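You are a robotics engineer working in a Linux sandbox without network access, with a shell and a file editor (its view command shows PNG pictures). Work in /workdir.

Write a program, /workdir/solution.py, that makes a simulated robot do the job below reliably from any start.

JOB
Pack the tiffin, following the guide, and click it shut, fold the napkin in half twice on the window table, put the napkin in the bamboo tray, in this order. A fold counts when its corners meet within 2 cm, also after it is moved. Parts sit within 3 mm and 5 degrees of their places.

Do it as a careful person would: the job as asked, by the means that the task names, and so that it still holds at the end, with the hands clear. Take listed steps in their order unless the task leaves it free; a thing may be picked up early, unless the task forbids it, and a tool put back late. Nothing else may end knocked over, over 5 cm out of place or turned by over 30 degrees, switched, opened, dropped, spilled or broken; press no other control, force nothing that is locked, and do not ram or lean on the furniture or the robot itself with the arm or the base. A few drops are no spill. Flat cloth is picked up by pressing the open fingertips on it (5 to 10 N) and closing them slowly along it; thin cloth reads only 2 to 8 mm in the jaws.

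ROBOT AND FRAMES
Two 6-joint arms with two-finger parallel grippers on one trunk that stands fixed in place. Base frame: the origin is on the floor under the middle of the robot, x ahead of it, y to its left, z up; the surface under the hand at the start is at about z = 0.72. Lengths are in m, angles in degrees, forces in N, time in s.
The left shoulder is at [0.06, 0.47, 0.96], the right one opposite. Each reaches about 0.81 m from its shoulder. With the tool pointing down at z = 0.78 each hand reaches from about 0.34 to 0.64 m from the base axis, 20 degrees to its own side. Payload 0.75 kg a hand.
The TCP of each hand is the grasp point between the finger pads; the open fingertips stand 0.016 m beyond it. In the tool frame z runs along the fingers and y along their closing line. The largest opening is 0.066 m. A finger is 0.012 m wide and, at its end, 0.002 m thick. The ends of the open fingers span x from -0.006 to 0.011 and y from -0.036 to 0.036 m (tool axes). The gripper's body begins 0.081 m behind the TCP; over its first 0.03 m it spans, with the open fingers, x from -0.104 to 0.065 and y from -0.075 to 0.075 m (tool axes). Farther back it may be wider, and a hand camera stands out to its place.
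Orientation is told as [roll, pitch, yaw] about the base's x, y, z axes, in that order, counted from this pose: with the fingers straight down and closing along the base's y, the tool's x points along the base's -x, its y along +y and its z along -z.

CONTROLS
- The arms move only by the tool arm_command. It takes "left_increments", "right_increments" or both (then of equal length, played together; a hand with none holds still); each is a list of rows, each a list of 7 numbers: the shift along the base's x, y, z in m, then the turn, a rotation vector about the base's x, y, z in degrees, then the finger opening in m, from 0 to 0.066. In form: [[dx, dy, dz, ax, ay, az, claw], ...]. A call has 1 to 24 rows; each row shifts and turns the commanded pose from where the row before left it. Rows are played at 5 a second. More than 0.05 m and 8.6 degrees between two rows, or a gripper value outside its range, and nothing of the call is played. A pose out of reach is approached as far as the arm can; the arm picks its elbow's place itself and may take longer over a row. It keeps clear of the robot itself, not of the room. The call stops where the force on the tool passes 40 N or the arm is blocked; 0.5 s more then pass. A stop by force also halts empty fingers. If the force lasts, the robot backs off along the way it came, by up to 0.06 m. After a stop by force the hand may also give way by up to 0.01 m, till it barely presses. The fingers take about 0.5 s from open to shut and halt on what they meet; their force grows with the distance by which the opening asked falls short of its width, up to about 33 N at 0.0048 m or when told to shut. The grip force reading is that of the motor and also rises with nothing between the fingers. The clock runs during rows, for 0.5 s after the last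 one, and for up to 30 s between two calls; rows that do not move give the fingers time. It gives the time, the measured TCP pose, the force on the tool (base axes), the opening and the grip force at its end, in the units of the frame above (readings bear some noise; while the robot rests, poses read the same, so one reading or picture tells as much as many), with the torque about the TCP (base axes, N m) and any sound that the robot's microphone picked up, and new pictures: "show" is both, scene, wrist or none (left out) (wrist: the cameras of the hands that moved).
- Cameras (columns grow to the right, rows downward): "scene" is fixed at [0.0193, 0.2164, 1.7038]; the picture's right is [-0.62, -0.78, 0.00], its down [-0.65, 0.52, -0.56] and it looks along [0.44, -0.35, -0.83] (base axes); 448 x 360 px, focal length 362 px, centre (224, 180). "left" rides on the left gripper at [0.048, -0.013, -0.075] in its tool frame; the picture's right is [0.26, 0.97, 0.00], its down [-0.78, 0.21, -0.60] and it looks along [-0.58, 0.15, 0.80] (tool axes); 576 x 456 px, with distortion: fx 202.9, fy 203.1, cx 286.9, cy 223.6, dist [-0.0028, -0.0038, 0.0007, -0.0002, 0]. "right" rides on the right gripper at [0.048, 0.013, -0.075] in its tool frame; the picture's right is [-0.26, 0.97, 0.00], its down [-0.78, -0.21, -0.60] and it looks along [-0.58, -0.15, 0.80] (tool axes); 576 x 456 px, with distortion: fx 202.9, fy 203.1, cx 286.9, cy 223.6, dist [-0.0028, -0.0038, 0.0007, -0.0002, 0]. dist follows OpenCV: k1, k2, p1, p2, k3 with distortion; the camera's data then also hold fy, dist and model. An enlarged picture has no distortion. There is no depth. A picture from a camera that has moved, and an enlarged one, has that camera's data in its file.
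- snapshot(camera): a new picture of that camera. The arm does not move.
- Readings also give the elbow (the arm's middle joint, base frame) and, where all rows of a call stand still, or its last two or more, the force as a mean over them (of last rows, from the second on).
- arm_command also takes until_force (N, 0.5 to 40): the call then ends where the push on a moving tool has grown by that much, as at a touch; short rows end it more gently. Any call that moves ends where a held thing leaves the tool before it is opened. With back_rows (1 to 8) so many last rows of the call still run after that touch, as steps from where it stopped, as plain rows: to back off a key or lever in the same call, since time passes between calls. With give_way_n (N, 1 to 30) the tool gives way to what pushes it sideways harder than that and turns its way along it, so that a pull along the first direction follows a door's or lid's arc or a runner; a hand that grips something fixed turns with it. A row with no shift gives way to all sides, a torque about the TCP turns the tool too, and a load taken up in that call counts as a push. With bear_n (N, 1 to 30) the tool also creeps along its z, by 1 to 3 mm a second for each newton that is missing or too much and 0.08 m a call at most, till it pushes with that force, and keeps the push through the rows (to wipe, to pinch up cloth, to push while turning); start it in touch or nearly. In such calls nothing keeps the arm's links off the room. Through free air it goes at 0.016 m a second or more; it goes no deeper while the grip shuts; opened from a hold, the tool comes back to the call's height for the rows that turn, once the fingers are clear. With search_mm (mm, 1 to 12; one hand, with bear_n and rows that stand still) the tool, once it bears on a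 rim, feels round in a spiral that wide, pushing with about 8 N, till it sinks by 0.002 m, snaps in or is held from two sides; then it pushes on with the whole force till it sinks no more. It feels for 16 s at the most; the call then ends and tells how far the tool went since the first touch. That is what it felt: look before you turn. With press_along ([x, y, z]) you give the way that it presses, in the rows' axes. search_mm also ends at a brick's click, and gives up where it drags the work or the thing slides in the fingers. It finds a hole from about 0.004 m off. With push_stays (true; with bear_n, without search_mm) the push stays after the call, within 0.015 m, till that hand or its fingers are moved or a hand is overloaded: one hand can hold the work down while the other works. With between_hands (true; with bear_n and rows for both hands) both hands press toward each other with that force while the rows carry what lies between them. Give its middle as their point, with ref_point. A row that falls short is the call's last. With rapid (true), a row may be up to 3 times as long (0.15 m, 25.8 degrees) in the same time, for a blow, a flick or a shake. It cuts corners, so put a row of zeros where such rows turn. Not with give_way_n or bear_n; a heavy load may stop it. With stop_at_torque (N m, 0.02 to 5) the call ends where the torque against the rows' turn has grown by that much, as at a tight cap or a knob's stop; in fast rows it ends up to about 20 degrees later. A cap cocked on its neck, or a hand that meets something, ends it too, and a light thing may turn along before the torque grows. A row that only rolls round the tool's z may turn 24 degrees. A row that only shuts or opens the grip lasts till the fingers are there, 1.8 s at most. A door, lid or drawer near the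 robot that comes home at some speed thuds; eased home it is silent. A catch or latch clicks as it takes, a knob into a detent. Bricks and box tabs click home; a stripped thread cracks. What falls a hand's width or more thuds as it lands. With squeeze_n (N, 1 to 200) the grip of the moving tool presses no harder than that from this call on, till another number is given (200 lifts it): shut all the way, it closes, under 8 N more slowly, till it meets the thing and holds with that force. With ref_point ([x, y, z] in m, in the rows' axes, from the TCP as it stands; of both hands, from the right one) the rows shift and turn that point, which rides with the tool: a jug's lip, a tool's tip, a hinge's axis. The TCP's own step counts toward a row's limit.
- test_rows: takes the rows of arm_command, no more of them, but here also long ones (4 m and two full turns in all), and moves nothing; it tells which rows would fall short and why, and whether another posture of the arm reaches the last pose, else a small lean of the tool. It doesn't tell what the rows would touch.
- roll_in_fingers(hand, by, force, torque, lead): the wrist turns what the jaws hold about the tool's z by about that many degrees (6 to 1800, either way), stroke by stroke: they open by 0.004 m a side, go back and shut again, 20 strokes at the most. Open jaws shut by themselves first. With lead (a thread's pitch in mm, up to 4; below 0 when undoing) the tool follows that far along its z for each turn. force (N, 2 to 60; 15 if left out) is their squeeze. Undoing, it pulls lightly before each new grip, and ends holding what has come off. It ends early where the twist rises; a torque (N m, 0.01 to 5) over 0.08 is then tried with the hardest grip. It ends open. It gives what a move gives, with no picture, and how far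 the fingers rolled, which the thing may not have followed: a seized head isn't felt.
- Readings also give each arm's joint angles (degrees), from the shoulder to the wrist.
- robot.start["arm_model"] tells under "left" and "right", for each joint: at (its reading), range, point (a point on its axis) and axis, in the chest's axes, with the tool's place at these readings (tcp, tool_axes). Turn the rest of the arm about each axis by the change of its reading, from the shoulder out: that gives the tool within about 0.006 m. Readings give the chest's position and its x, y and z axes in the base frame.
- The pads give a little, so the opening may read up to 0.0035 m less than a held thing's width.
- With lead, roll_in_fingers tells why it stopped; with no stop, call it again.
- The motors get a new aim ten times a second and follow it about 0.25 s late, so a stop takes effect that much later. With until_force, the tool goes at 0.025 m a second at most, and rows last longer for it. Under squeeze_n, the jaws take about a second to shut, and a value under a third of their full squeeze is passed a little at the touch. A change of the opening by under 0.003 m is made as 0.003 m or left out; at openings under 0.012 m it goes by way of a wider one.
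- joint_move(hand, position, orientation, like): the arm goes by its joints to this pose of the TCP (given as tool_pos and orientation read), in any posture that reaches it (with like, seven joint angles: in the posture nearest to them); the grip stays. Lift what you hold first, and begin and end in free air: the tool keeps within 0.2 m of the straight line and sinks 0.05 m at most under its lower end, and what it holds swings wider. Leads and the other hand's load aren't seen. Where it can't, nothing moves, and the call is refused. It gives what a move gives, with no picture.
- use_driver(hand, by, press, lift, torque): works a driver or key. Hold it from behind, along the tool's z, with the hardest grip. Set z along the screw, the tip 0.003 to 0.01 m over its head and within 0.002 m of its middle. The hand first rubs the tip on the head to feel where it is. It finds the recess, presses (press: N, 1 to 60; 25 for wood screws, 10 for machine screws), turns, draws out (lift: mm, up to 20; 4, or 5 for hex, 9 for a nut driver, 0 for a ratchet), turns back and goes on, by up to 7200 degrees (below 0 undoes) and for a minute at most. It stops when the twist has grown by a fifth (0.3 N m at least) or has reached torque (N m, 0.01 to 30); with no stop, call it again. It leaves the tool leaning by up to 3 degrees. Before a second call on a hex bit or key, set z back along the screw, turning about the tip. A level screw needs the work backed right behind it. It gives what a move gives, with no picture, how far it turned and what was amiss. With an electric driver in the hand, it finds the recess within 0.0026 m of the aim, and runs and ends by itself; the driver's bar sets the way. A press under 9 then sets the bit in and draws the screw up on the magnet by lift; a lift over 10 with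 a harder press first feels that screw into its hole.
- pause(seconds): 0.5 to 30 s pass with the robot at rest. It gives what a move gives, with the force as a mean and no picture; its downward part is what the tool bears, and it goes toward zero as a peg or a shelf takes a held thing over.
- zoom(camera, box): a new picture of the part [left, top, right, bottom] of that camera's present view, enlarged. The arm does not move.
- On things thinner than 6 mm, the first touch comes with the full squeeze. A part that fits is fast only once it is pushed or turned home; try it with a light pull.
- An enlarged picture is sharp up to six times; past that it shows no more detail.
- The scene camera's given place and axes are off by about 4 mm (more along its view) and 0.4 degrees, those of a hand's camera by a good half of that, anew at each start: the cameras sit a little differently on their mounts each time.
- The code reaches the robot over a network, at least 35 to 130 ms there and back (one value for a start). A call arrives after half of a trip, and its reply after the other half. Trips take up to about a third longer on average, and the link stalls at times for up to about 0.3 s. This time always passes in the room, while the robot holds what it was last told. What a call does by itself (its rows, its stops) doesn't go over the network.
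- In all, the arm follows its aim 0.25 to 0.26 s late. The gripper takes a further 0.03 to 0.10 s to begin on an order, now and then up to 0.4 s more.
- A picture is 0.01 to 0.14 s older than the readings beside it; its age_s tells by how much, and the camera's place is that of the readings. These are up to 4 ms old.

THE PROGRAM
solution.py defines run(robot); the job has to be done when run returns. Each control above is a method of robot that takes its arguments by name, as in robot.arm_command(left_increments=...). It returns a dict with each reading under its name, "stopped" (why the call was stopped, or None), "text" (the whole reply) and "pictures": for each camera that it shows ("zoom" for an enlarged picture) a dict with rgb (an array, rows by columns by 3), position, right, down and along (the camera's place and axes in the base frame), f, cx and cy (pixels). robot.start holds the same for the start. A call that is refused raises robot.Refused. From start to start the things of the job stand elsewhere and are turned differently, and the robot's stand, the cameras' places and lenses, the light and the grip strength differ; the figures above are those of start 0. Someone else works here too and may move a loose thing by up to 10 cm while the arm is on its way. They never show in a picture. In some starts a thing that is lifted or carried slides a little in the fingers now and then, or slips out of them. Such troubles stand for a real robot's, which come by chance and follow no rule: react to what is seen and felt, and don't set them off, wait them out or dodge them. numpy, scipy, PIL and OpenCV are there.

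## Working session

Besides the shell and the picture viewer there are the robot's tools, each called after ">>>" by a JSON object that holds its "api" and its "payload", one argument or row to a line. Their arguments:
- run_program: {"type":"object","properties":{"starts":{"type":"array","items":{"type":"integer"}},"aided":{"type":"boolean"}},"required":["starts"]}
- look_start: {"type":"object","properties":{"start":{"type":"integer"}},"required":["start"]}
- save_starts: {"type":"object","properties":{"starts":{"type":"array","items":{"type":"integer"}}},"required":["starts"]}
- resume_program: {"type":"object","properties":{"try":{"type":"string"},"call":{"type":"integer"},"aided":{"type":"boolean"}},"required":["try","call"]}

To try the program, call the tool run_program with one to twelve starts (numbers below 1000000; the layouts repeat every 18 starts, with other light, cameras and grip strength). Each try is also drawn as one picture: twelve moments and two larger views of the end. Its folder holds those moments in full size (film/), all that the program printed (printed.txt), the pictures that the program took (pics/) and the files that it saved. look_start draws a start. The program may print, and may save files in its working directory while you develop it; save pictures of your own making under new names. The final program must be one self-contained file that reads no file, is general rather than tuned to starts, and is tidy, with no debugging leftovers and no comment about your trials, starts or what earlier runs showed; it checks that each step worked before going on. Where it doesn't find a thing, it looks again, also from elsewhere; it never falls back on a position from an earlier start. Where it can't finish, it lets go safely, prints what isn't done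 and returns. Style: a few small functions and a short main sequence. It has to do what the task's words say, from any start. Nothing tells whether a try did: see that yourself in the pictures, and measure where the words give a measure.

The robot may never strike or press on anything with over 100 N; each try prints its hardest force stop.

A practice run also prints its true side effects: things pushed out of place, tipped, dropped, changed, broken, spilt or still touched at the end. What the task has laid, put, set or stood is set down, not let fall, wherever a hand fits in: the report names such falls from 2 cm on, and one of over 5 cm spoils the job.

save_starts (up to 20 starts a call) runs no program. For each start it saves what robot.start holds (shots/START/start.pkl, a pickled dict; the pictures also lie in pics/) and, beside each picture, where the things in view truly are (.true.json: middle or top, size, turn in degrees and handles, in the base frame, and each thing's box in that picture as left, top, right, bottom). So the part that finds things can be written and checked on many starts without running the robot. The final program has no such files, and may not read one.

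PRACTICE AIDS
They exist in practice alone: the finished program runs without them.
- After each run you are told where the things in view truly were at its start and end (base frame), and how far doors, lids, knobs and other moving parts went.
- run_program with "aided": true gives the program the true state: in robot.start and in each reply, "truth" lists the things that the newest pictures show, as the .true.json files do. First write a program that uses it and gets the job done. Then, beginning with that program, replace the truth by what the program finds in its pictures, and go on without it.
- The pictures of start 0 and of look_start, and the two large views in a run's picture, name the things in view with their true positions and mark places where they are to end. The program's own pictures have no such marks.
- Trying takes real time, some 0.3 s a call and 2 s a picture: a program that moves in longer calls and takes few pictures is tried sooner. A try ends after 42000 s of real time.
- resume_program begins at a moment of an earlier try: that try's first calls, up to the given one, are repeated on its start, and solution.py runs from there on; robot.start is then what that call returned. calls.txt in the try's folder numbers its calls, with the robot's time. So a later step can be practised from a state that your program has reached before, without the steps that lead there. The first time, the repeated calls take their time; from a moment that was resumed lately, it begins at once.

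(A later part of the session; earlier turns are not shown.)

```bash
cd /workdir && ls && wc -l src/*
```

```text
T0.pkl
__pycache__
a.png
a.py
an1.py
an10.py
an11.py
an12.py
an13.py
an14.py
an15.py
an16.py
an17.py
an18.py
an19.py
an2.py
an20.py
an21.py
an22.py
an23.py
an24.py
an25.py
an26.py
an27.py
an28.py
an29.py
an3.py
an30.py
an31.py
an32.py
an33.py
an34.py
an35.py
an36.py
an37.py
an38.py
an39.py
an4.py
an40.py
an41.py
an42.py
an43.py
an44.py
an45.py
an46.py
an47.py
an48.py
an49.py
an5.py
an50.py
an51.py
an52.py
an53.py
an54.py
an55.py
an56.py
an57.py
an58.py
an59.py
an6.py
an60.py
an61.py
an62.py
an63.py
an64.py
an65.py
an66.py
an67.py
an68.py
an69.py
an7.py
an8.py
an9.py
an90.py
an91.py
an92.py
an93.py
an94.py
an95.py
an96.py
an97.py
build.sh
callof.py
cm.py
data
dbg.py
det.py
dev.py
dry.py
f1
f2
feas.py
final.sh
fit0.pkl
fit0.py
food.py
from.txt
head0.py
k.txt
kin.py
lib.py
lp.py
lv.py
mkstate.py
mont.py
napviews.py
nv
off.py
old
pics
plot.py
prof.pkl
ridges.pkl
runs
sheet.py
shots
sk.py
solution.py
src
st.txt
start0
sv.py
t.py
t1.py
t10.py
t11.py
t12.py
t13.py
t14.py
t15.py
t16.py
t17.py
t18.py
t19.py
t2.py
t20.py
t21.py
t22.py
t23.py
t24.py
t25.py
t26.py
t27.py
t28.py
t29.py
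t3.py
t30.py
t31.py
t32.py
t33.py
t34.py
t35.py
t36.py
t37.py
t38.py
t39.py
t4.py
t40.py
t41.py
t42.py
t43.py
t44.py
t45.py
t46.py
t47.py
t48.py
t49.py
t5.py
t51.py
t52.py
t53.py
t54.py
t55.py
t56.py
t57.py
t58.py
t59.py
t6.py
t60.py
t61.py
t62.py
t63.py
t7.py
t70.py
t71.py
t72.py
t73.py
t74.py
t75.py
t76.py
t77.py
t78.py
t79.py
t8.py
t80.py
t81.py
t82.py
t83.py
t84.py
t9.py
t_c.py
t_collect.py
t_common.py
t_h.py
t_nap.py
t_naph.py
t_tif.py
tdry.py
unused.py
v
var.txt
vc.py
vw.py
   83 src/10_head.py
  201 src/20_arm.py
  133 src/30_view.py
  118 src/40_calib.py
  224 src/50_things.py
   81 src/55_survey.py
  426 src/60_tiffin.py
  616 src/70_napkin.py
   22 src/90_main.py
 1904 total
```

```bash
cd /workdir && cat src/70_napkin.py
```

```text
# ---------------------------------------------------------------- the napkin

NAPKIN, CHECKS = 0.26, 0.028                   # its side, and the period of its pattern
TABLE_EDGE = 0.22                              # from the board's middle to the table's near edge
PRESS = dict(bear_n=9, press_along=[0, 0, -1])
LIGHT_PRESS = dict(PRESS, bear_n=4)

# The first fold: the opening for the pinch, where the crease is laid, from which way, and the path (way, height, lean).
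RIDGE, FIRST_END, FIRST_WAY = 0.035, np.array([0.372, 0.018, TABLE_Z]), np.radians(-160)
BRUSH = ((-0.185, 0.145, 0.25), (-0.18, 0.13, 0.25), (-0.1, 0.105, 0.25), (-0.06, 0.085, 0.25), (-0.02, 0.055, 0.2), (0, 0.014, 0.15))

# The second fold: its way, the hands' leans from each other, and the path that lifts the hem (backward, height, lean).
SECOND_WAY, APART = np.radians(-60), (-0.33, 0.56)
LIFT = ((0, 0.04, 0.1), (0.045, 0.1, 0.4), (0.083, 0.156, 0.7), (0.115, 0.125, 0.7), (0.107, 0.1, 0.6), (0.08, 0.07, 0.25))
STUB, INSET, SPAN = 0.021, 0.013, 0.067        # the left fingertips: from the hem, from the open edge, from the right ones
DESCENT = ((0, 0.07, 0.25, 0.24), (0.013, 0.038, 0.31, 0.24), (0.017, 0.007, 0.36, 0.14))   # inward, height, lean, lag

# The path that draws the napkin into the tray (from its middle, height, lean).
INTO_TRAY = ((-0.16, 0.18, 0), (-0.15, 0.127, 0), (-0.1, 0.087, 0.1), (-0.06, 0.057, 0.2), (-0.02, 0.037, 0.3),
             (0.025, 0.012, 0.4), (0.04, 0.009, 0.7))

# The rectangle round the napkin. Once folded, its axes point away from the open corner, the first one near these bearings.
Box = namedtuple("Box", "middle sides angle axes")
BEARINGS = (0.0, FIRST_WAY, np.radians(148))


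class Cloth:
    """Where some views show the napkin, on a plan round a point."""

    def __init__(self, views, centre, half=0.16, z=TABLE_Z + 0.002):
        self.plan = Plan(centre[:2], half, 0.001)
        votes = sum(self.vote(view, z) for view in views)
        mask = cv2.morphologyEx(np.uint8(votes > 0), cv2.MORPH_OPEN, disc(2))
        _, patches, sizes, _ = cv2.connectedComponentsWithStats(cv2.morphologyEx(mask, cv2.MORPH_CLOSE, disc(4)))
        self.mask = (patches > 0) & (sizes[patches, cv2.CC_STAT_AREA] > 1000)
        self.points = self.plan.xy[self.mask]
        if not len(self.points):
            raise Mishap("the napkin is not in sight")
        rim = self.mask & (cv2.dilate(np.uint8((votes < 0) & ~self.mask), disc(1)) > 0)
        slope = np.stack(np.gradient(cv2.GaussianBlur(np.float32(self.mask), (0, 0), 3)), -1)
        self.rim, self.outward = self.plan.xy[rim], -unit(slope[rim] + 1e-9)

    def vote(self, view, z):
        """Above 0 for cloth (red checks, and what is not as yellow as wood beside them), below 0 for none."""
        rgb, seen = self.plan.lay(view, view.rgb, z)
        red, green, blue = np.moveaxis(rgb, 2, 0)
        total = rgb.sum(2) + 20
        seen = (seen > 0.5) & (total > 0.3 * np.percentile(total, 95))
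        yellow = (green - blue) / total
        checks = cv2.erode(np.uint8(seen & ((red - 2 * green + blue) / total > 0.1)), disc(2))
        if checks.sum() < 50:
            return -1.0 * seen
        near = cv2.dilate(checks, disc(26)) > 0
        pale = np.median(yellow[seen & (cv2.morphologyEx(checks, cv2.MORPH_CLOSE, disc(14)) > 0)])
        wood = np.float32(seen & (yellow > pale + 0.025))
        around = cv2.blur(yellow * wood, (61, 61)) / (cv2.blur(wood, (61, 61)) + 1e-6)
        cloth = near & (yellow < pale + np.maximum(0.025, 0.5 * (around - pale)))
        return seen * np.where(cloth | (checks > 0), 1.0, -0.9)

    def recentre(self, box):
        """A box's middle, moved so that its sides lie on the edges in sight."""
        middle = box.middle
        for axis, half in zip(box.axes, box.sides / 2):
            facing, along = self.outward @ axis[:2], (self.rim - middle[:2]) @ axis[:2]
            shifts = [np.median(along[sign * facing > 0.9]) - sign * half for sign in (1, -1) if (sign * facing > 0.9).sum() > 25]
            if shifts:                                                # where the checks fade in the glare, an edge is false
                middle = middle + axis * (np.mean(shifts) if np.ptp(shifts) < 0.015 else min(shifts, key=abs))
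        return middle

    def box(self, near):
        """The rectangle that fits it, with its first axis near a bearing."""
        angle = near + wrap(np.angle(((self.outward @ [1, 1j]) ** 4).sum()) / 4 - near, np.pi / 2)
        axes = turn(angle * UP).T[:2]
        along = self.points @ axes[:, :2].T
        low, high = np.percentile(along, [5, 95], axis=0)
        return Box(at((low + high) / 2 @ axes, TABLE_Z), (high - low) / 0.9, angle, axes)


def redness(view, point, ahead, steps, across):
    """How red the table looks, whether it is seen, and whether it glares white, on a grid of steps ahead of a point and across."""
    grid = at(point, TABLE_Z + 0.001) + steps[:, None, None] * ahead + across[:, None] * np.cross(UP, ahead)
    pixels = view.project(grid)
    rgb = sample(view.rgb, pixels)
    return rgb @ [1, -2, 1] / (rgb.sum(2) + 20), sample(view.free, pixels) > 0.5, rgb.min(2) > 190


def stripes(view, point, ahead, span):
    """How far a point lies past the beginning of a red stripe, judged from the checks within a span of it."""
    steps, across = np.arange(-span, span, 0.001), np.arange(-0.03, 0.03, 0.001)
    red, seen, _ = redness(view, point, ahead, steps, across)
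    phases = 2 * np.pi / CHECKS * np.stack(np.meshgrid(steps, across, indexing="ij"), -1)[seen]
    waves = np.linalg.lstsq(np.c_[np.sin(phases), np.cos(phases), np.ones(len(phases))], red[seen], rcond=None)[0]
    return np.arctan2(waves[2], waves[0]) * CHECKS / (2 * np.pi)


def hem(view, point, outward):
    """How far outward of a point the checks end."""
    steps, across = np.arange(-0.045, 0.045, 0.001), np.arange(-0.021, 0.021, 0.001)
    red, seen, white = redness(view, point, outward, steps, across)
    red, count = np.minimum(red, 0.12), seen.sum(1, keepdims=True) + 1e-6
    pattern = (np.abs(red - (red * seen).sum(1, keepdims=True) / count) * seen / count).sum(1)
    clear, least = count[:, 0] > 26, np.where(white.mean(1) > 0.6, 0.001, -0.005)   # glare blanks the pale stripes
    last = np.cumsum(clear * np.clip(pattern - 0.018, least, 0.008)).argmax()
    if not 5 < last < len(steps) - 4 or not clear[last - 2:last + 4].all():
        raise Mishap("the napkin's edge is not in sight")
    return steps[last]


def weave(view, point, way):
    """The bearing, near a guess, along which the checks run round a point."""
    steps, ways = np.arange(-0.036, 0.0361, 0.002), way + np.radians(np.arange(-20, 20.1, 0.5))
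    red, seen, _ = redness(view, point, heading(0), steps, steps)
    places, red = np.stack(np.meshgrid(steps, steps, indexing="ij"), -1)[seen], np.minimum(red[seen], 0.12)
    strength = sum(np.abs((red - red.mean()) @ np.exp(2j * np.pi / CHECKS * places @ [np.cos(ways + a), np.sin(ways + a)])) for a in (0, np.pi / 2))
    return ways[strength.argmax()]


def find_corner(view, corner, way, end):
    """An open corner near a guess, at the far (1) or near (-1) end of the doubled napkin; and the way that this lies."""
    for _ in range(2):
        way = weave(view, corner - 0.04 * (end * heading(way) + heading(way + np.pi / 2)), way)
        outwards = end * heading(way), heading(way + np.pi / 2)
        for outward, other in (outwards, outwards[::-1]):
            corner = corner + outward * hem(view, corner - 0.026 * other, outward)
    return corner, way


@cache
def table_edge(arm):
    """A point of the table's free left edge, and its bearing: a line that two views show at the same place."""
    plan, slants, arm.opening = Plan((0.45, 0.32), (0.12, 0.08), 0.001), np.radians(np.arange(-4, 4.1, 0.5)), OPEN
    for x in (0.38, 0.43):
        scores = []
        for y, z in ((0.2, 0.93), (0.28, 0.9)):
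            arm.move(*arm.reaching(np.array([x, y, z]), hand_pose(0)))
            view = look(arm)
            layers, seen = plan.lay(view, view.layers, TABLE_Z)
            step = np.minimum(np.linalg.norm(np.gradient(layers, axis=1), axis=2), 0.1) * cv2.erode(seen, disc(2))
            i, j = np.indices(step.shape)
            scores.append([map_coordinates(step, [i, j + slant * (i - len(i) // 2)], order=1).mean(0) for slant in slants])
        score = np.min(scores, 0)
        k, j = np.unravel_index(score.argmax(), score.shape)
        DEBUG("table", plan.xy[len(i) // 2, j], slants[k], score.max() / np.median(score))
        if score.max() > 4 * np.median(score):
            return at(plan.xy[len(i) // 2, j], TABLE_Z), slants[k]
    raise Trouble("the table's edge is not to be found")


def folds(box):
    """How often the napkin is folded, by its size; None if it lies in no such shape."""
    for count, sides in enumerate(((1, 1), (0.5, 1), (0.5, 0.5))):
        if np.abs(box.sides - NAPKIN * np.array(sides)).max() < 0.03:
            return count


def survey(arm, guess):
    """The napkin's box from two views of one hand, taken over it; and the first view."""
    arm.opening = OPEN
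    for elsewhere in ([0.4, -0.05], [0.4, 0.2], [0.55, 0.1], [0.3, 0.05], [0.45, 0.1]):
        views = []
        for yaw in (0.0, -np.pi / 2):
            spot = arm.shoulder + limited(at(guess - 0.03 * heading(yaw) - arm.shoulder, 0), 0.56)
            arm.move(*arm.reaching(at(spot, TABLE_Z + 0.22), hand_pose(yaw)))
            views.append(look(arm))
        centre, guess = guess, at(elsewhere, TABLE_Z)
        with suppress(Mishap):
            cloth = Cloth(views, centre, 0.33)
            box = cloth.box(BEARINGS[folds(cloth.box(FIRST_WAY)) or 0])
            DEBUG("survey", box)
            if gap(box.middle, centre) < 0.08:
                return box, views[0]
            guess = box.middle
    raise Trouble("the napkin is not to be found")


def hover(poses, box, red):
    """Bring the hands over their poses, and correct these by the edges and the stripes seen from there."""
    for arm, (pos, rot) in poses.items():
        arm.move(*arm.reaching(pos + rot @ TIP + 0.18 * UP, rot))
    settle({arm: arm.reaching(pos + rot @ TIP + 0.09 * UP, rot) for arm, (pos, rot) in poses.items()}, 0.01)
    better = {}
    for arm, (pos, rot) in poses.items():
        view = look(arm)
        shift = Cloth([view], arm.tip, 0.19).recentre(box) - box.middle
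        DEBUG("hover", {arm: shift})
        if np.linalg.norm(shift) > 0.025:
            raise Mishap("the napkin has moved")
        better[arm] = pos + shift - red * stripes(view, pos + shift + rot @ TIP, red, 0.042), rot
    return better


def lift_off(arms, height):
    """Take the push off pressing hands and raise them straight up."""
    goals = {arm: arm.pos + height * UP for arm in arms}
    play({arm: [[*0.004 * unit(at(arm.pos - arm.shoulder, 0)) + 0.012 * UP, 0, 0, 0, arm.opening]] for arm in arms})
    for _ in range(16):
        if low := [arm for arm in arms if arm.pos[2] < goals[arm][2] - 0.0015]:
            play({arm: [[*at(0.5 * (goals[arm] - arm.pos), max(0.003, height / 2)), 0, 0, 0, arm.opening]] for arm in low})


def rock(slopes, push):
    """Turn pressed hands about their fingertips till the lines between these have such slopes; give the slopes and heights."""
    rows = {}
    for arm, slope in slopes.items():
        spin = (slope - arm.rot[2, 1]) * np.cross(arm.rot[:, 1], UP)
        rows[arm] = [[*np.cross(arm.rot @ TIP, spin), *np.degrees(spin), arm.opening]] + [[0] * 6 + [arm.opening]] * 2
    play(rows, **push)
    return np.array([(arm.rot[2, 1], arm.tip[2]) for arm in slopes]).T


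def even_out(arms, push, tilt):
    """Rock pressed hands to feel where they stand lowest, on both fingertips, and leave them so or tilted from there."""
    (up, first), (down, second) = [rock(dict.fromkeys(arms, slope), push) for slope in (0.055, -0.055)]
    level = np.clip((up + down) / 2 - (first - second) / [arm.opening + 0.004 for arm in arms], -0.04, 0.04) + tilt
    for _ in range(3):
        if np.abs(rock(dict(zip(arms, level)), push)[0] - level).max() < 0.005:
            break
    DEBUG("level", arms, level)


def press_on(poses, push=PRESS, tilt=0.0):
    """Set the open fingertips on the cloth at these poses and, unless tilt is None, level them."""
    creep = {arm: 0.004 * unit(at(pos - arm.shoulder, 0)) for arm, (pos, _) in poses.items()}
    for height in (0.03, 0.014):
        settle({arm: (pos - creep[arm] + height * UP, rot) for arm, (pos, rot) in poses.items()}, height / 8)
    play({arm: [[*-creep[arm] / 9, 0, 0, 0, arm.opening]] * 9 for arm in poses}, **push)
    if tilt is not None:
        even_out(poses, push, tilt)


def press_astride(poses, red):
    """Press the fingertips on, evenly on both sides of a middle line where a red stripe begins."""
    for tolerance in (0.003, 0.0035, 0.004, CHECKS):
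        press_on(poses)
        misses = {arm: stripes(look(arm), arm.tip, red, 0.042) for arm in poses}
        DEBUG("pressed", misses)
        poses = {arm: (pos - 0.7 * misses[arm] * red, rot) for arm, (pos, rot) in poses.items() if abs(misses[arm]) > tolerance}
        if not poses:
            return
        lift_off(poses, 0.016)


def stroke(openings):
    """Move each hand's pressed fingertips through its openings."""
    play({arm: [[0] * 6 + [width] for width in widths] for arm, widths in openings.items()}, **PRESS)
    for arm, widths in openings.items():
        arm.opening = widths[-1]


def pinch_layer(arms):
    """With the fingertips pressed on, pinch up a single layer."""
    stroke({arm: [*np.arange(arm.opening - 0.004, 0.0105, -0.004), 0, 0, 0] for arm in arms})
    for _ in range(3):
        if halted := [arm for arm in arms if arm.width > 0.004]:
            DEBUG("shut", arms, [])
            stroke({arm: (0.026, 0.026, 0, 0, 0) for arm in halted})
    DEBUG("shut", arms, [])


def good_ridge(arm, red):
    """Whether a pinch has taken up as much cloth as it should."""
    view = look(arm)
    behind, ahead = (wrap(stripes(view, arm.tip + side * 0.04 * red, red, 0.021) - side * 0.056, CHECKS) for side in (-1, 1))
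    DEBUG("gathered", arm, behind, ahead, 0)
    return arm.width > 0.0008 and abs(ahead - behind) < 0.007


def carry(holds, ahead, places, step=0.02):
    """Take what the hands hold through places: each a point for its middle, a turn and a backward lean. Give the last poses.

    holds gives each hand's fingertips and orientation for the middle at the origin and no turn. The hands
    lean, also for their reach, about the held crease, which lies across the bearing `ahead`.
    """
    ways = {arm: [] for arm in holds}
    for point, spin, lean in places:
        for arm, (tip, rot) in holds.items():
            tip, toward = point + turn(spin * UP) @ tip, ahead + spin
            rot = leaning(-lean, toward) @ turn(spin * UP) @ rot
            ways[arm].append(arm.reaching(tip, rot, toward + np.pi * (heading(toward) @ (tip - arm.shoulder) < 0)))
< truncated lines 282-307 >
...in arms}, 0.01)


def slide_napkin(arm, pose, shift, spin=0.0):
    """Press the open fingertips on the napkin, and draw and turn it on the table."""
    arm.opening, (pos, rot) = OPEN, pose
    arm.move(pos + 0.07 * UP, rot)
    press_on({arm: pose}, LIGHT_PRESS if spin else PRESS)
    DEBUG("see", "on")
    for _ in range(4):
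        rest, twist = at(pos + shift - arm.pos, 0), spin - turn_between(rot, arm.rot)[2]
        count = round(max(np.linalg.norm(rest) / 0.008, abs(twist) / 0.07))
        if count:
            play({arm: [[*rest / count, 0, 0, np.degrees(twist) / count, OPEN]] * count}, **LIGHT_PRESS)
    lift_off([arm], 0.016)
    arm.move(arm.pos + 0.06 * UP)


def line_ends(left, right, box):
    """The hands' poses at both ends of the middle line that runs across the table; None if these are out of easy reach."""
    poses = {}
    for arm, yaw in ((left, box.angle - np.pi / 2), (right, box.angle + np.pi / 2)):
        poses[arm] = pos, rot = arm.reaching(box.middle - heading(yaw) * (box.sides[1] / 2 - 0.017), hand_pose(yaw, 0.21, yaw), yaw)
        if pos[0] < 0.29 or rot[2, 2] > -0.85 or any(arm.posture(pos + rise * UP, rot, 0.08) is None for rise in (0, 0.1)):
            return None
    return poses


def first_fold(left, right, box, red):
    """Pinch both ends of the middle line, let the halves hang together, and draw them toward the robot."""
    poses, left.opening, right.opening = line_ends(left, right, box), RIDGE, RIDGE
    aims = hover(poses, box, red)
    for _ in range(3):
        press_astride(aims, red)
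        pinch_layer(aims)
        aims = {arm: aim for arm, aim in aims.items() if not good_ridge(arm, red)}
        if not aims:
            return drape(poses, box.angle + np.pi, FIRST_END, FIRST_WAY)
        stroke(dict.fromkeys(aims, np.arange(0.012, 0.05, 0.006)))
        lift_off(aims, 0.016)
        for arm in aims:
            arm.grip(RIDGE)
    raise Mishap("the napkin is not in the fingers")


def beside(corner, way, ahead, inward):
    """A point of the doubled napkin: ahead of an open corner along the way that it lies, and inward from its open edge."""
    return at(corner + ahead * heading(way) - inward * heading(way + np.pi / 2), TABLE_Z)


def overhang(arm, box, near, length):
    """Slide the napkin till its left end stands out so far past the table's edge; give its open corner and its way."""
    edge, slant = table_edge(arm)
    out, way = heading(slant + np.pi / 2), slant - np.radians(87)
    goal = edge + (max(near + 0.15, 0.41) - edge[0]) * heading(slant) + length * out
    corner, lies = box.middle - box.sides / 2 @ box.axes, wrap(box.angle + np.pi / 2)
    for slack, droop in ((-0.002, 0.004), (0.004, 0.007), (0.006, 0.009)):
        spot = beside(corner, lies, 0.045, 0.055)
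        shift = beside(goal, way, 0.045, 0.055) - spot
        slide_napkin(arm, tip_pose(spot, hand_pose(lies + np.pi)), shift + slack * np.sign(shift @ out) * out, way - lies)
        arm.move(*tip_pose(goal + 0.075 * UP, hand_pose(slant)))
        corner, lies = find_corner(look(arm), goal, way, -1)
        DEBUG("slid", corner - goal)
        if -droop < (miss := (corner - goal) @ out) < 0.008:          # an end that droops looks shorter than it is
            return corner + max(0, -0.002 - miss) * out, way
    raise Mishap("the napkin does not slide to the table's edge")


def pinch_faces(arm, spot, way):
    """Take all layers that overhang the table by their faces, with the fingertips at spot, and stand the hand up over the table."""
    def pose(ahead, height, lean=1.45):
        return tip_pose(spot + ahead * heading(way) + height * UP, hand_pose(way + np.pi / 2, lean, way))

    arm.opening = 0.06
    arm.move(*pose(-0.06, 0.07))
    arm.move(*pose(-0.05, 0), within=0.002)
    for ahead in (0, -0.004, -0.008):
        arm.move(*pose(ahead, 0.001), step=0.008, within=0.0015)
        arm.grip(0.012, 6, squeeze_n=200)
        arm.grip(0.0)
        arm.grip(0.0)
        DEBUG("face", arm)
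        if 0.0005 < arm.width < 0.01:                                 # what is thicker is the table
            return sweep({arm: [pose(ahead + 0.015 * share, 0.005, 1.45 - 1.15 * share) for share in (0, 0.5, 1)]}, 0.01)
        arm.grip(OPEN, 3)
    arm.move(*pose(-0.05, 0))
    raise Mishap("the napkin's corner is not in the fingers")


def draw_back(left, right, corner, way, goal):
    """Press on the far end and draw the napkin back on to the table, the held corner following."""
    right.opening = 0.04
    pos, rot = right.reaching(beside(corner, way, 0.23, 0.075), hand_pose(way + np.radians(150)))
    right.move(*right.reaching(pos + 0.12 * UP, rot))
    press_on({right: (pos, rot)}, LIGHT_PRESS)
    ends = {right: (beside(goal, SECOND_WAY, 0.23, 0.075), hand_pose(np.pi / 2, 0.1, np.pi / 2)),
            left: (beside(goal, SECOND_WAY, STUB, INSET), hand_pose(SECOND_WAY + np.pi / 2, 0.25, SECOND_WAY))}
    starts = {arm: (arm.tip, arm.rot) for arm in ends}
    for share in (0.25, 0.5, 0.75, 1, 1):
        rows = {}
        for arm, (tip, rot) in starts.items():
            pos, rot = tip_pose(tip + share * (ends[arm][0] - tip), turn(share * turn_between(rot, ends[arm][1])) @ rot)
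            rows[arm] = [[*at(pos - arm.pos, 0) / 6, *np.degrees(turn_between(arm.rot, rot)) / 6, arm.opening]] * 6
        play(rows, **LIGHT_PRESS)
    lift_off([right], 0.016)
    lift_off([left], 0.006)
    right.move(*right.reaching(right.tip + 0.07 * UP, right.rot))


def pinch_edge(arm, rot, edge, inward, depth):
    """Stand an edge up in the jaws: one fingertip holds the cloth this deep inside while the other scoops; tell whether it is held."""
    arm.opening = 0.034
    press_on({arm: tip_pose(edge + (depth - arm.opening / 2) * inward, rot)}, tilt=0.025 * rot[:, 1] @ inward)
    widths = [*np.arange(0.03, 0.0105, -0.004), 0, 0]
    play({arm: [[*0.0025 * inward, 0, 0, 0, width] for width in widths] + [[0] * 7] * 2}, **PRESS)
    arm.opening = 0.0
    lift_off([arm], 0.01)
    DEBUG("raised", arm)
    return 0.0005 < arm.width < 0.003 or arm.width > 0.006            # between these, the edge has doubled over


def pinch_hem(arm, rot, spot, way):
    """Pinch the hem near this point, found by sight."""
    ahead = heading(way)
    for depth in (0.025, 0.029, 0.037):
        arm.opening = OPEN
        arm.move(*arm.reaching(spot + 0.035 * ahead + 0.06 * UP, rot))
        shift = hem(look(arm), beside(spot, way, 0, -0.014), -ahead)
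        DEBUG("end", shift)
        if pinch_edge(arm, rot, spot - shift * ahead, ahead, depth):
            return
        arm.grip(0.03, 3)
        arm.move(arm.pos + 0.03 * UP)
    raise Mishap("the napkin's hem is not in the fingers")


def stretching(arm, tip, rot):
    """This pose, or the nearest one that an outstretched arm reaches: leant as far as the table allows, or else higher."""
    for point in tip + np.arange(0, 0.06, 0.004)[:, None] * UP:
        for lean in np.arange(0, 0.14 + 3 * (point[2] - TABLE_Z), 0.04):
            pose = tip_pose(point, leaning(lean, bearing(tip - arm.shoulder)) @ rot)
            q = arm.posture(*pose, margin=0.06)
            if q is not None and q[2] > 0.7 - lean:
                return pose
    return tip_pose(tip, rot)


def hem_poses(left, right, tip, way, lean, lag=0.0):
    """Both hands' poses on the taut hem, the left fingertips at tip: leant apart, and backward as far as the reach allows.

    The right hand's pinch takes up more cloth. It stays behind by the angle `lag`, which keeps the open side taut.
    """
    rots = [leaning(-lean, way) @ hand_pose(way + np.pi / 2, side, way + np.pi / 2) for side in APART]
    return {left: left.reaching(tip, rots[0], way),
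            right: stretching(right, tip - (SPAN + 0.01) * heading(way - lag + np.pi / 2) + 0.002 * UP, rots[1])}


def lay_over(left, right, way):
    """Lift the held hem, which draws the far end nearer, and lay it on that end; give that corner and the way."""
    start, back, way = left.tip, -heading(way - 0.15), way - 0.08
    poses = [hem_poses(left, right, at(start + length * back, TABLE_Z + height), way, lean) for length, height, lean in LIFT]
    sweep({arm: [both[arm] for both in poses] for arm in (left, right)}, 0.015)
    for inward, height, lean, lag in DESCENT:
        view = look(left)
        points = Cloth([view], left.tip + 0.08 * heading(way), 0.1).points
        far = at(points[(points @ heading(way + np.pi / 4)[:2]).argmax()], TABLE_Z)
        way = weave(view, beside(far, way, -0.04, 0.04), way) if height > 0.01 else way
        DEBUG("far", far, way)
        spot = beside(far, way, -0.008 - height, inward)              # on this slope the flap neither pleats nor drags
        settle(hem_poses(left, right, spot + height * UP, way, lean, lag), 0.002 + height / 20)
    DEBUG("set", left, way)
    return far, way


def slip_out(arm, way, length=0.038):
    """Open a little and withdraw so far forward, so that the standing hem falls that way."""
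    for arm.opening, share, rise in ((0.008, 0.18, 0.006), (0.02, 0.42, 0.01), (0.02, 0.4, 0.012)):
        sweep({arm: [arm.reaching(arm.tip + share * length * heading(way) + rise * UP, arm.rot, way)]}, 0.005)
    arm.move(arm.pos + 0.03 * UP, step=0.01)


def second_fold(left, right, box, near):
    """Take the doubled napkin's left end in both hands and lay it on the other end; give its middle."""
    corner, way = overhang(left, box, near, STUB + 0.004)
    pinch_faces(left, beside(corner, way, STUB, INSET), way)
    draw_back(left, right, corner, way, beside(np.array([max(near + 0.02, 0.295), 0.108, 0]), SECOND_WAY, 0, -NAPKIN / 2))
    way, corner = SECOND_WAY, beside(left.tip, SECOND_WAY, -STUB, -INSET)
    DEBUG("back", corner, way)
    rots = [hand_pose(way + np.pi / 2, side, way + np.pi / 2) for side in APART]
    left.move(*tip_pose(at(left.tip, TABLE_Z + 0.01), rots[0]), step=0.01)
    pinch_hem(right, rots[1], beside(corner, way, 0, INSET + SPAN), way)
    far, way = lay_over(left, right, way)
    slip_out(right, way, 0.022)
    slip_out(left, way)
    DEBUG("up", left, way)
    right.move(*right.reaching(right.tip + 0.03 * UP + 0.08 * heading(way - 0.5), right.rot))
    DEBUG("folded", far, way)
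    return beside(far, way, -NAPKIN / 4, NAPKIN / 4)


def hand_over(left, right):
    """Lift the napkin by the held corner and pass it to the right hand, which takes all four layers beside the left."""
    start, steps = left.tip, ([0, -0.01, 0.04], [-0.02, -0.05, 0.12], [-0.02, -0.08, 0.21])
    sweep({left: [left.reaching(start + step, left.rot) for step in steps]}, 0.015)
    left.move(*tip_pose(np.array([0.4, 0.0, 0.94]), hand_pose(-np.pi / 2, 0.75, -np.pi / 2)), step=0.02, within=0.004)
    (inward, _, down), rot = left.rot.T, left.rot @ turn([0, np.pi / 2, 0])
    right.opening = OPEN
    right.move(*tip_pose(left.tip + 0.013 * down - 0.08 * inward, rot), within=0.003)
    DEBUG("see", "before", right)
    for depth, least in ((0, 0.0024), (0.01, 0.0005)):
        right.move(*tip_pose(left.tip + (0.013 + depth / 3) * down + depth * inward, rot), step=0.01, within=0.0015)
        right.grip(0.0, 6, squeeze_n=200)
        DEBUG("passed", right)
        if right.width > least:
            left.grip(0.014, 2)
            left.move(left.pos - 0.06 * down, step=0.01)
            return park(left)
        right.grip(0.04, 2)
    raise Mishap("the napkin is not in the right hand")


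def put_napkin(bench, tray):
    """Draw the hanging napkin over the tray's right rim, lay it flat inside and let go."""
    arm = bench.arm

    def pose(along, height, lean):
        return tip_pose(at(tray.pos + along * heading(way) + 0.022 * heading(way + np.pi / 2), TRAY_FLOOR + height), hand_pose(way - np.pi / 2, -lean, way))

    way = np.pi / 2
    for _ in range(3):
        place = tray.pos
        arm.move(*pose(0, 0.19, 0), step=0.02)
        if bench.confirm(tray, look(arm)) and gap(place, tray.pos) < 0.03:
            break
    DEBUG("entry", tray)
    way = wrap(tray.yaw, np.pi / 2) + np.pi / 2
    sweep({arm: [pose(*place) for place in INTO_TRAY]}, 0.012)
    settle({arm: pose(*INTO_TRAY[-1])}, 0.003)
    DEBUG("laid", way)
    slip_out(arm, way)
    arm.move(arm.pos + 0.07 * UP)
    DEBUG("stowed", way)


def start_over(left, right, mishap):
    print(f"napkin: {mishap}; trying again")
    DEBUG("mishap", mishap)
    retire(right)
    retire(left)


def fold_napkin(left, right, near):
    """Fold the napkin twice, going by how it is seen to lie; give its box."""
    box, view = survey(left, np.array([near + 0.2, 0.1, TABLE_Z]))
    for _ in range(8):
        guess = box.middle
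        if folds(box) is None:
            raise Trouble("the napkin is crumpled")
        if folds(box) == 2:
            return box
        try:
            if folds(box) == 1:
                guess = second_fold(left, right, box, near)
            elif line_ends(left, right, box):
                first_fold(left, right, box, box.axes[0] * np.sign(CHECKS / 4 - abs(stripes(view, box.middle, box.axes[0], 0.1))))
                guess = FIRST_END - 0.06 * heading(FIRST_WAY)
            else:
                guess = np.array([max(0.39, near + 0.16), 0.08, TABLE_Z])
                shift = guess - box.middle
                slide_napkin(left, left.reaching(box.middle + 0.07 * unit(shift), hand_pose(wrap(bearing(shift), np.pi))), shift)
        except Mishap as mishap:
            start_over(left, right, mishap)
        park(right)
        box, view = survey(left, guess)
    raise Trouble("the napkin does not let itself be folded")


def fetch_napkin(left, right, box, near):
    """Take the folded napkin by its four corners at the table's edge, and pass it to the right hand."""
    for _ in range(3):
        guess = box.middle
        try:
            corner, way = overhang(left, box, near, STUB + 0.007)
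            guess = beside(corner, way, NAPKIN / 4, NAPKIN / 4)
            pinch_faces(left, beside(corner, way, STUB + 0.003, 0.027), way)
            return hand_over(left, right)
        except Mishap as mishap:
            start_over(left, right, mishap)
        box, _ = survey(left, guess)
        if folds(box) != 2:
            break
    raise Trouble("the folded napkin cannot be taken")


def stow_napkin(bench):
    """Lay the held napkin in the tray, and see that it lies folded and well inside."""
    arm, (tray,) = bench.arm, bench.all("tray")
    put_napkin(bench, tray)
    for _ in range(3):
        view = look_down(bench, tray.pos, TRAY_FLOOR + 0.17)
        bench.confirm(tray, view)
        box = Cloth([view], tray.pos, 0.11, TRAY_FLOOR + 0.004).box(tray.yaw)
        shift = at(tray.pos - box.middle, 0)
        DEBUG("in tray", box, shift)
        if folds(box) != 2:
            break
        if np.abs(box.axes @ shift).max() < 0.025:
            return
        slide_napkin(arm, arm.reaching(at(box.middle + 0.03 * unit(shift), TRAY_FLOOR), arm.rot), shift)
    raise Trouble("the napkin does not lie folded in the tray")
```

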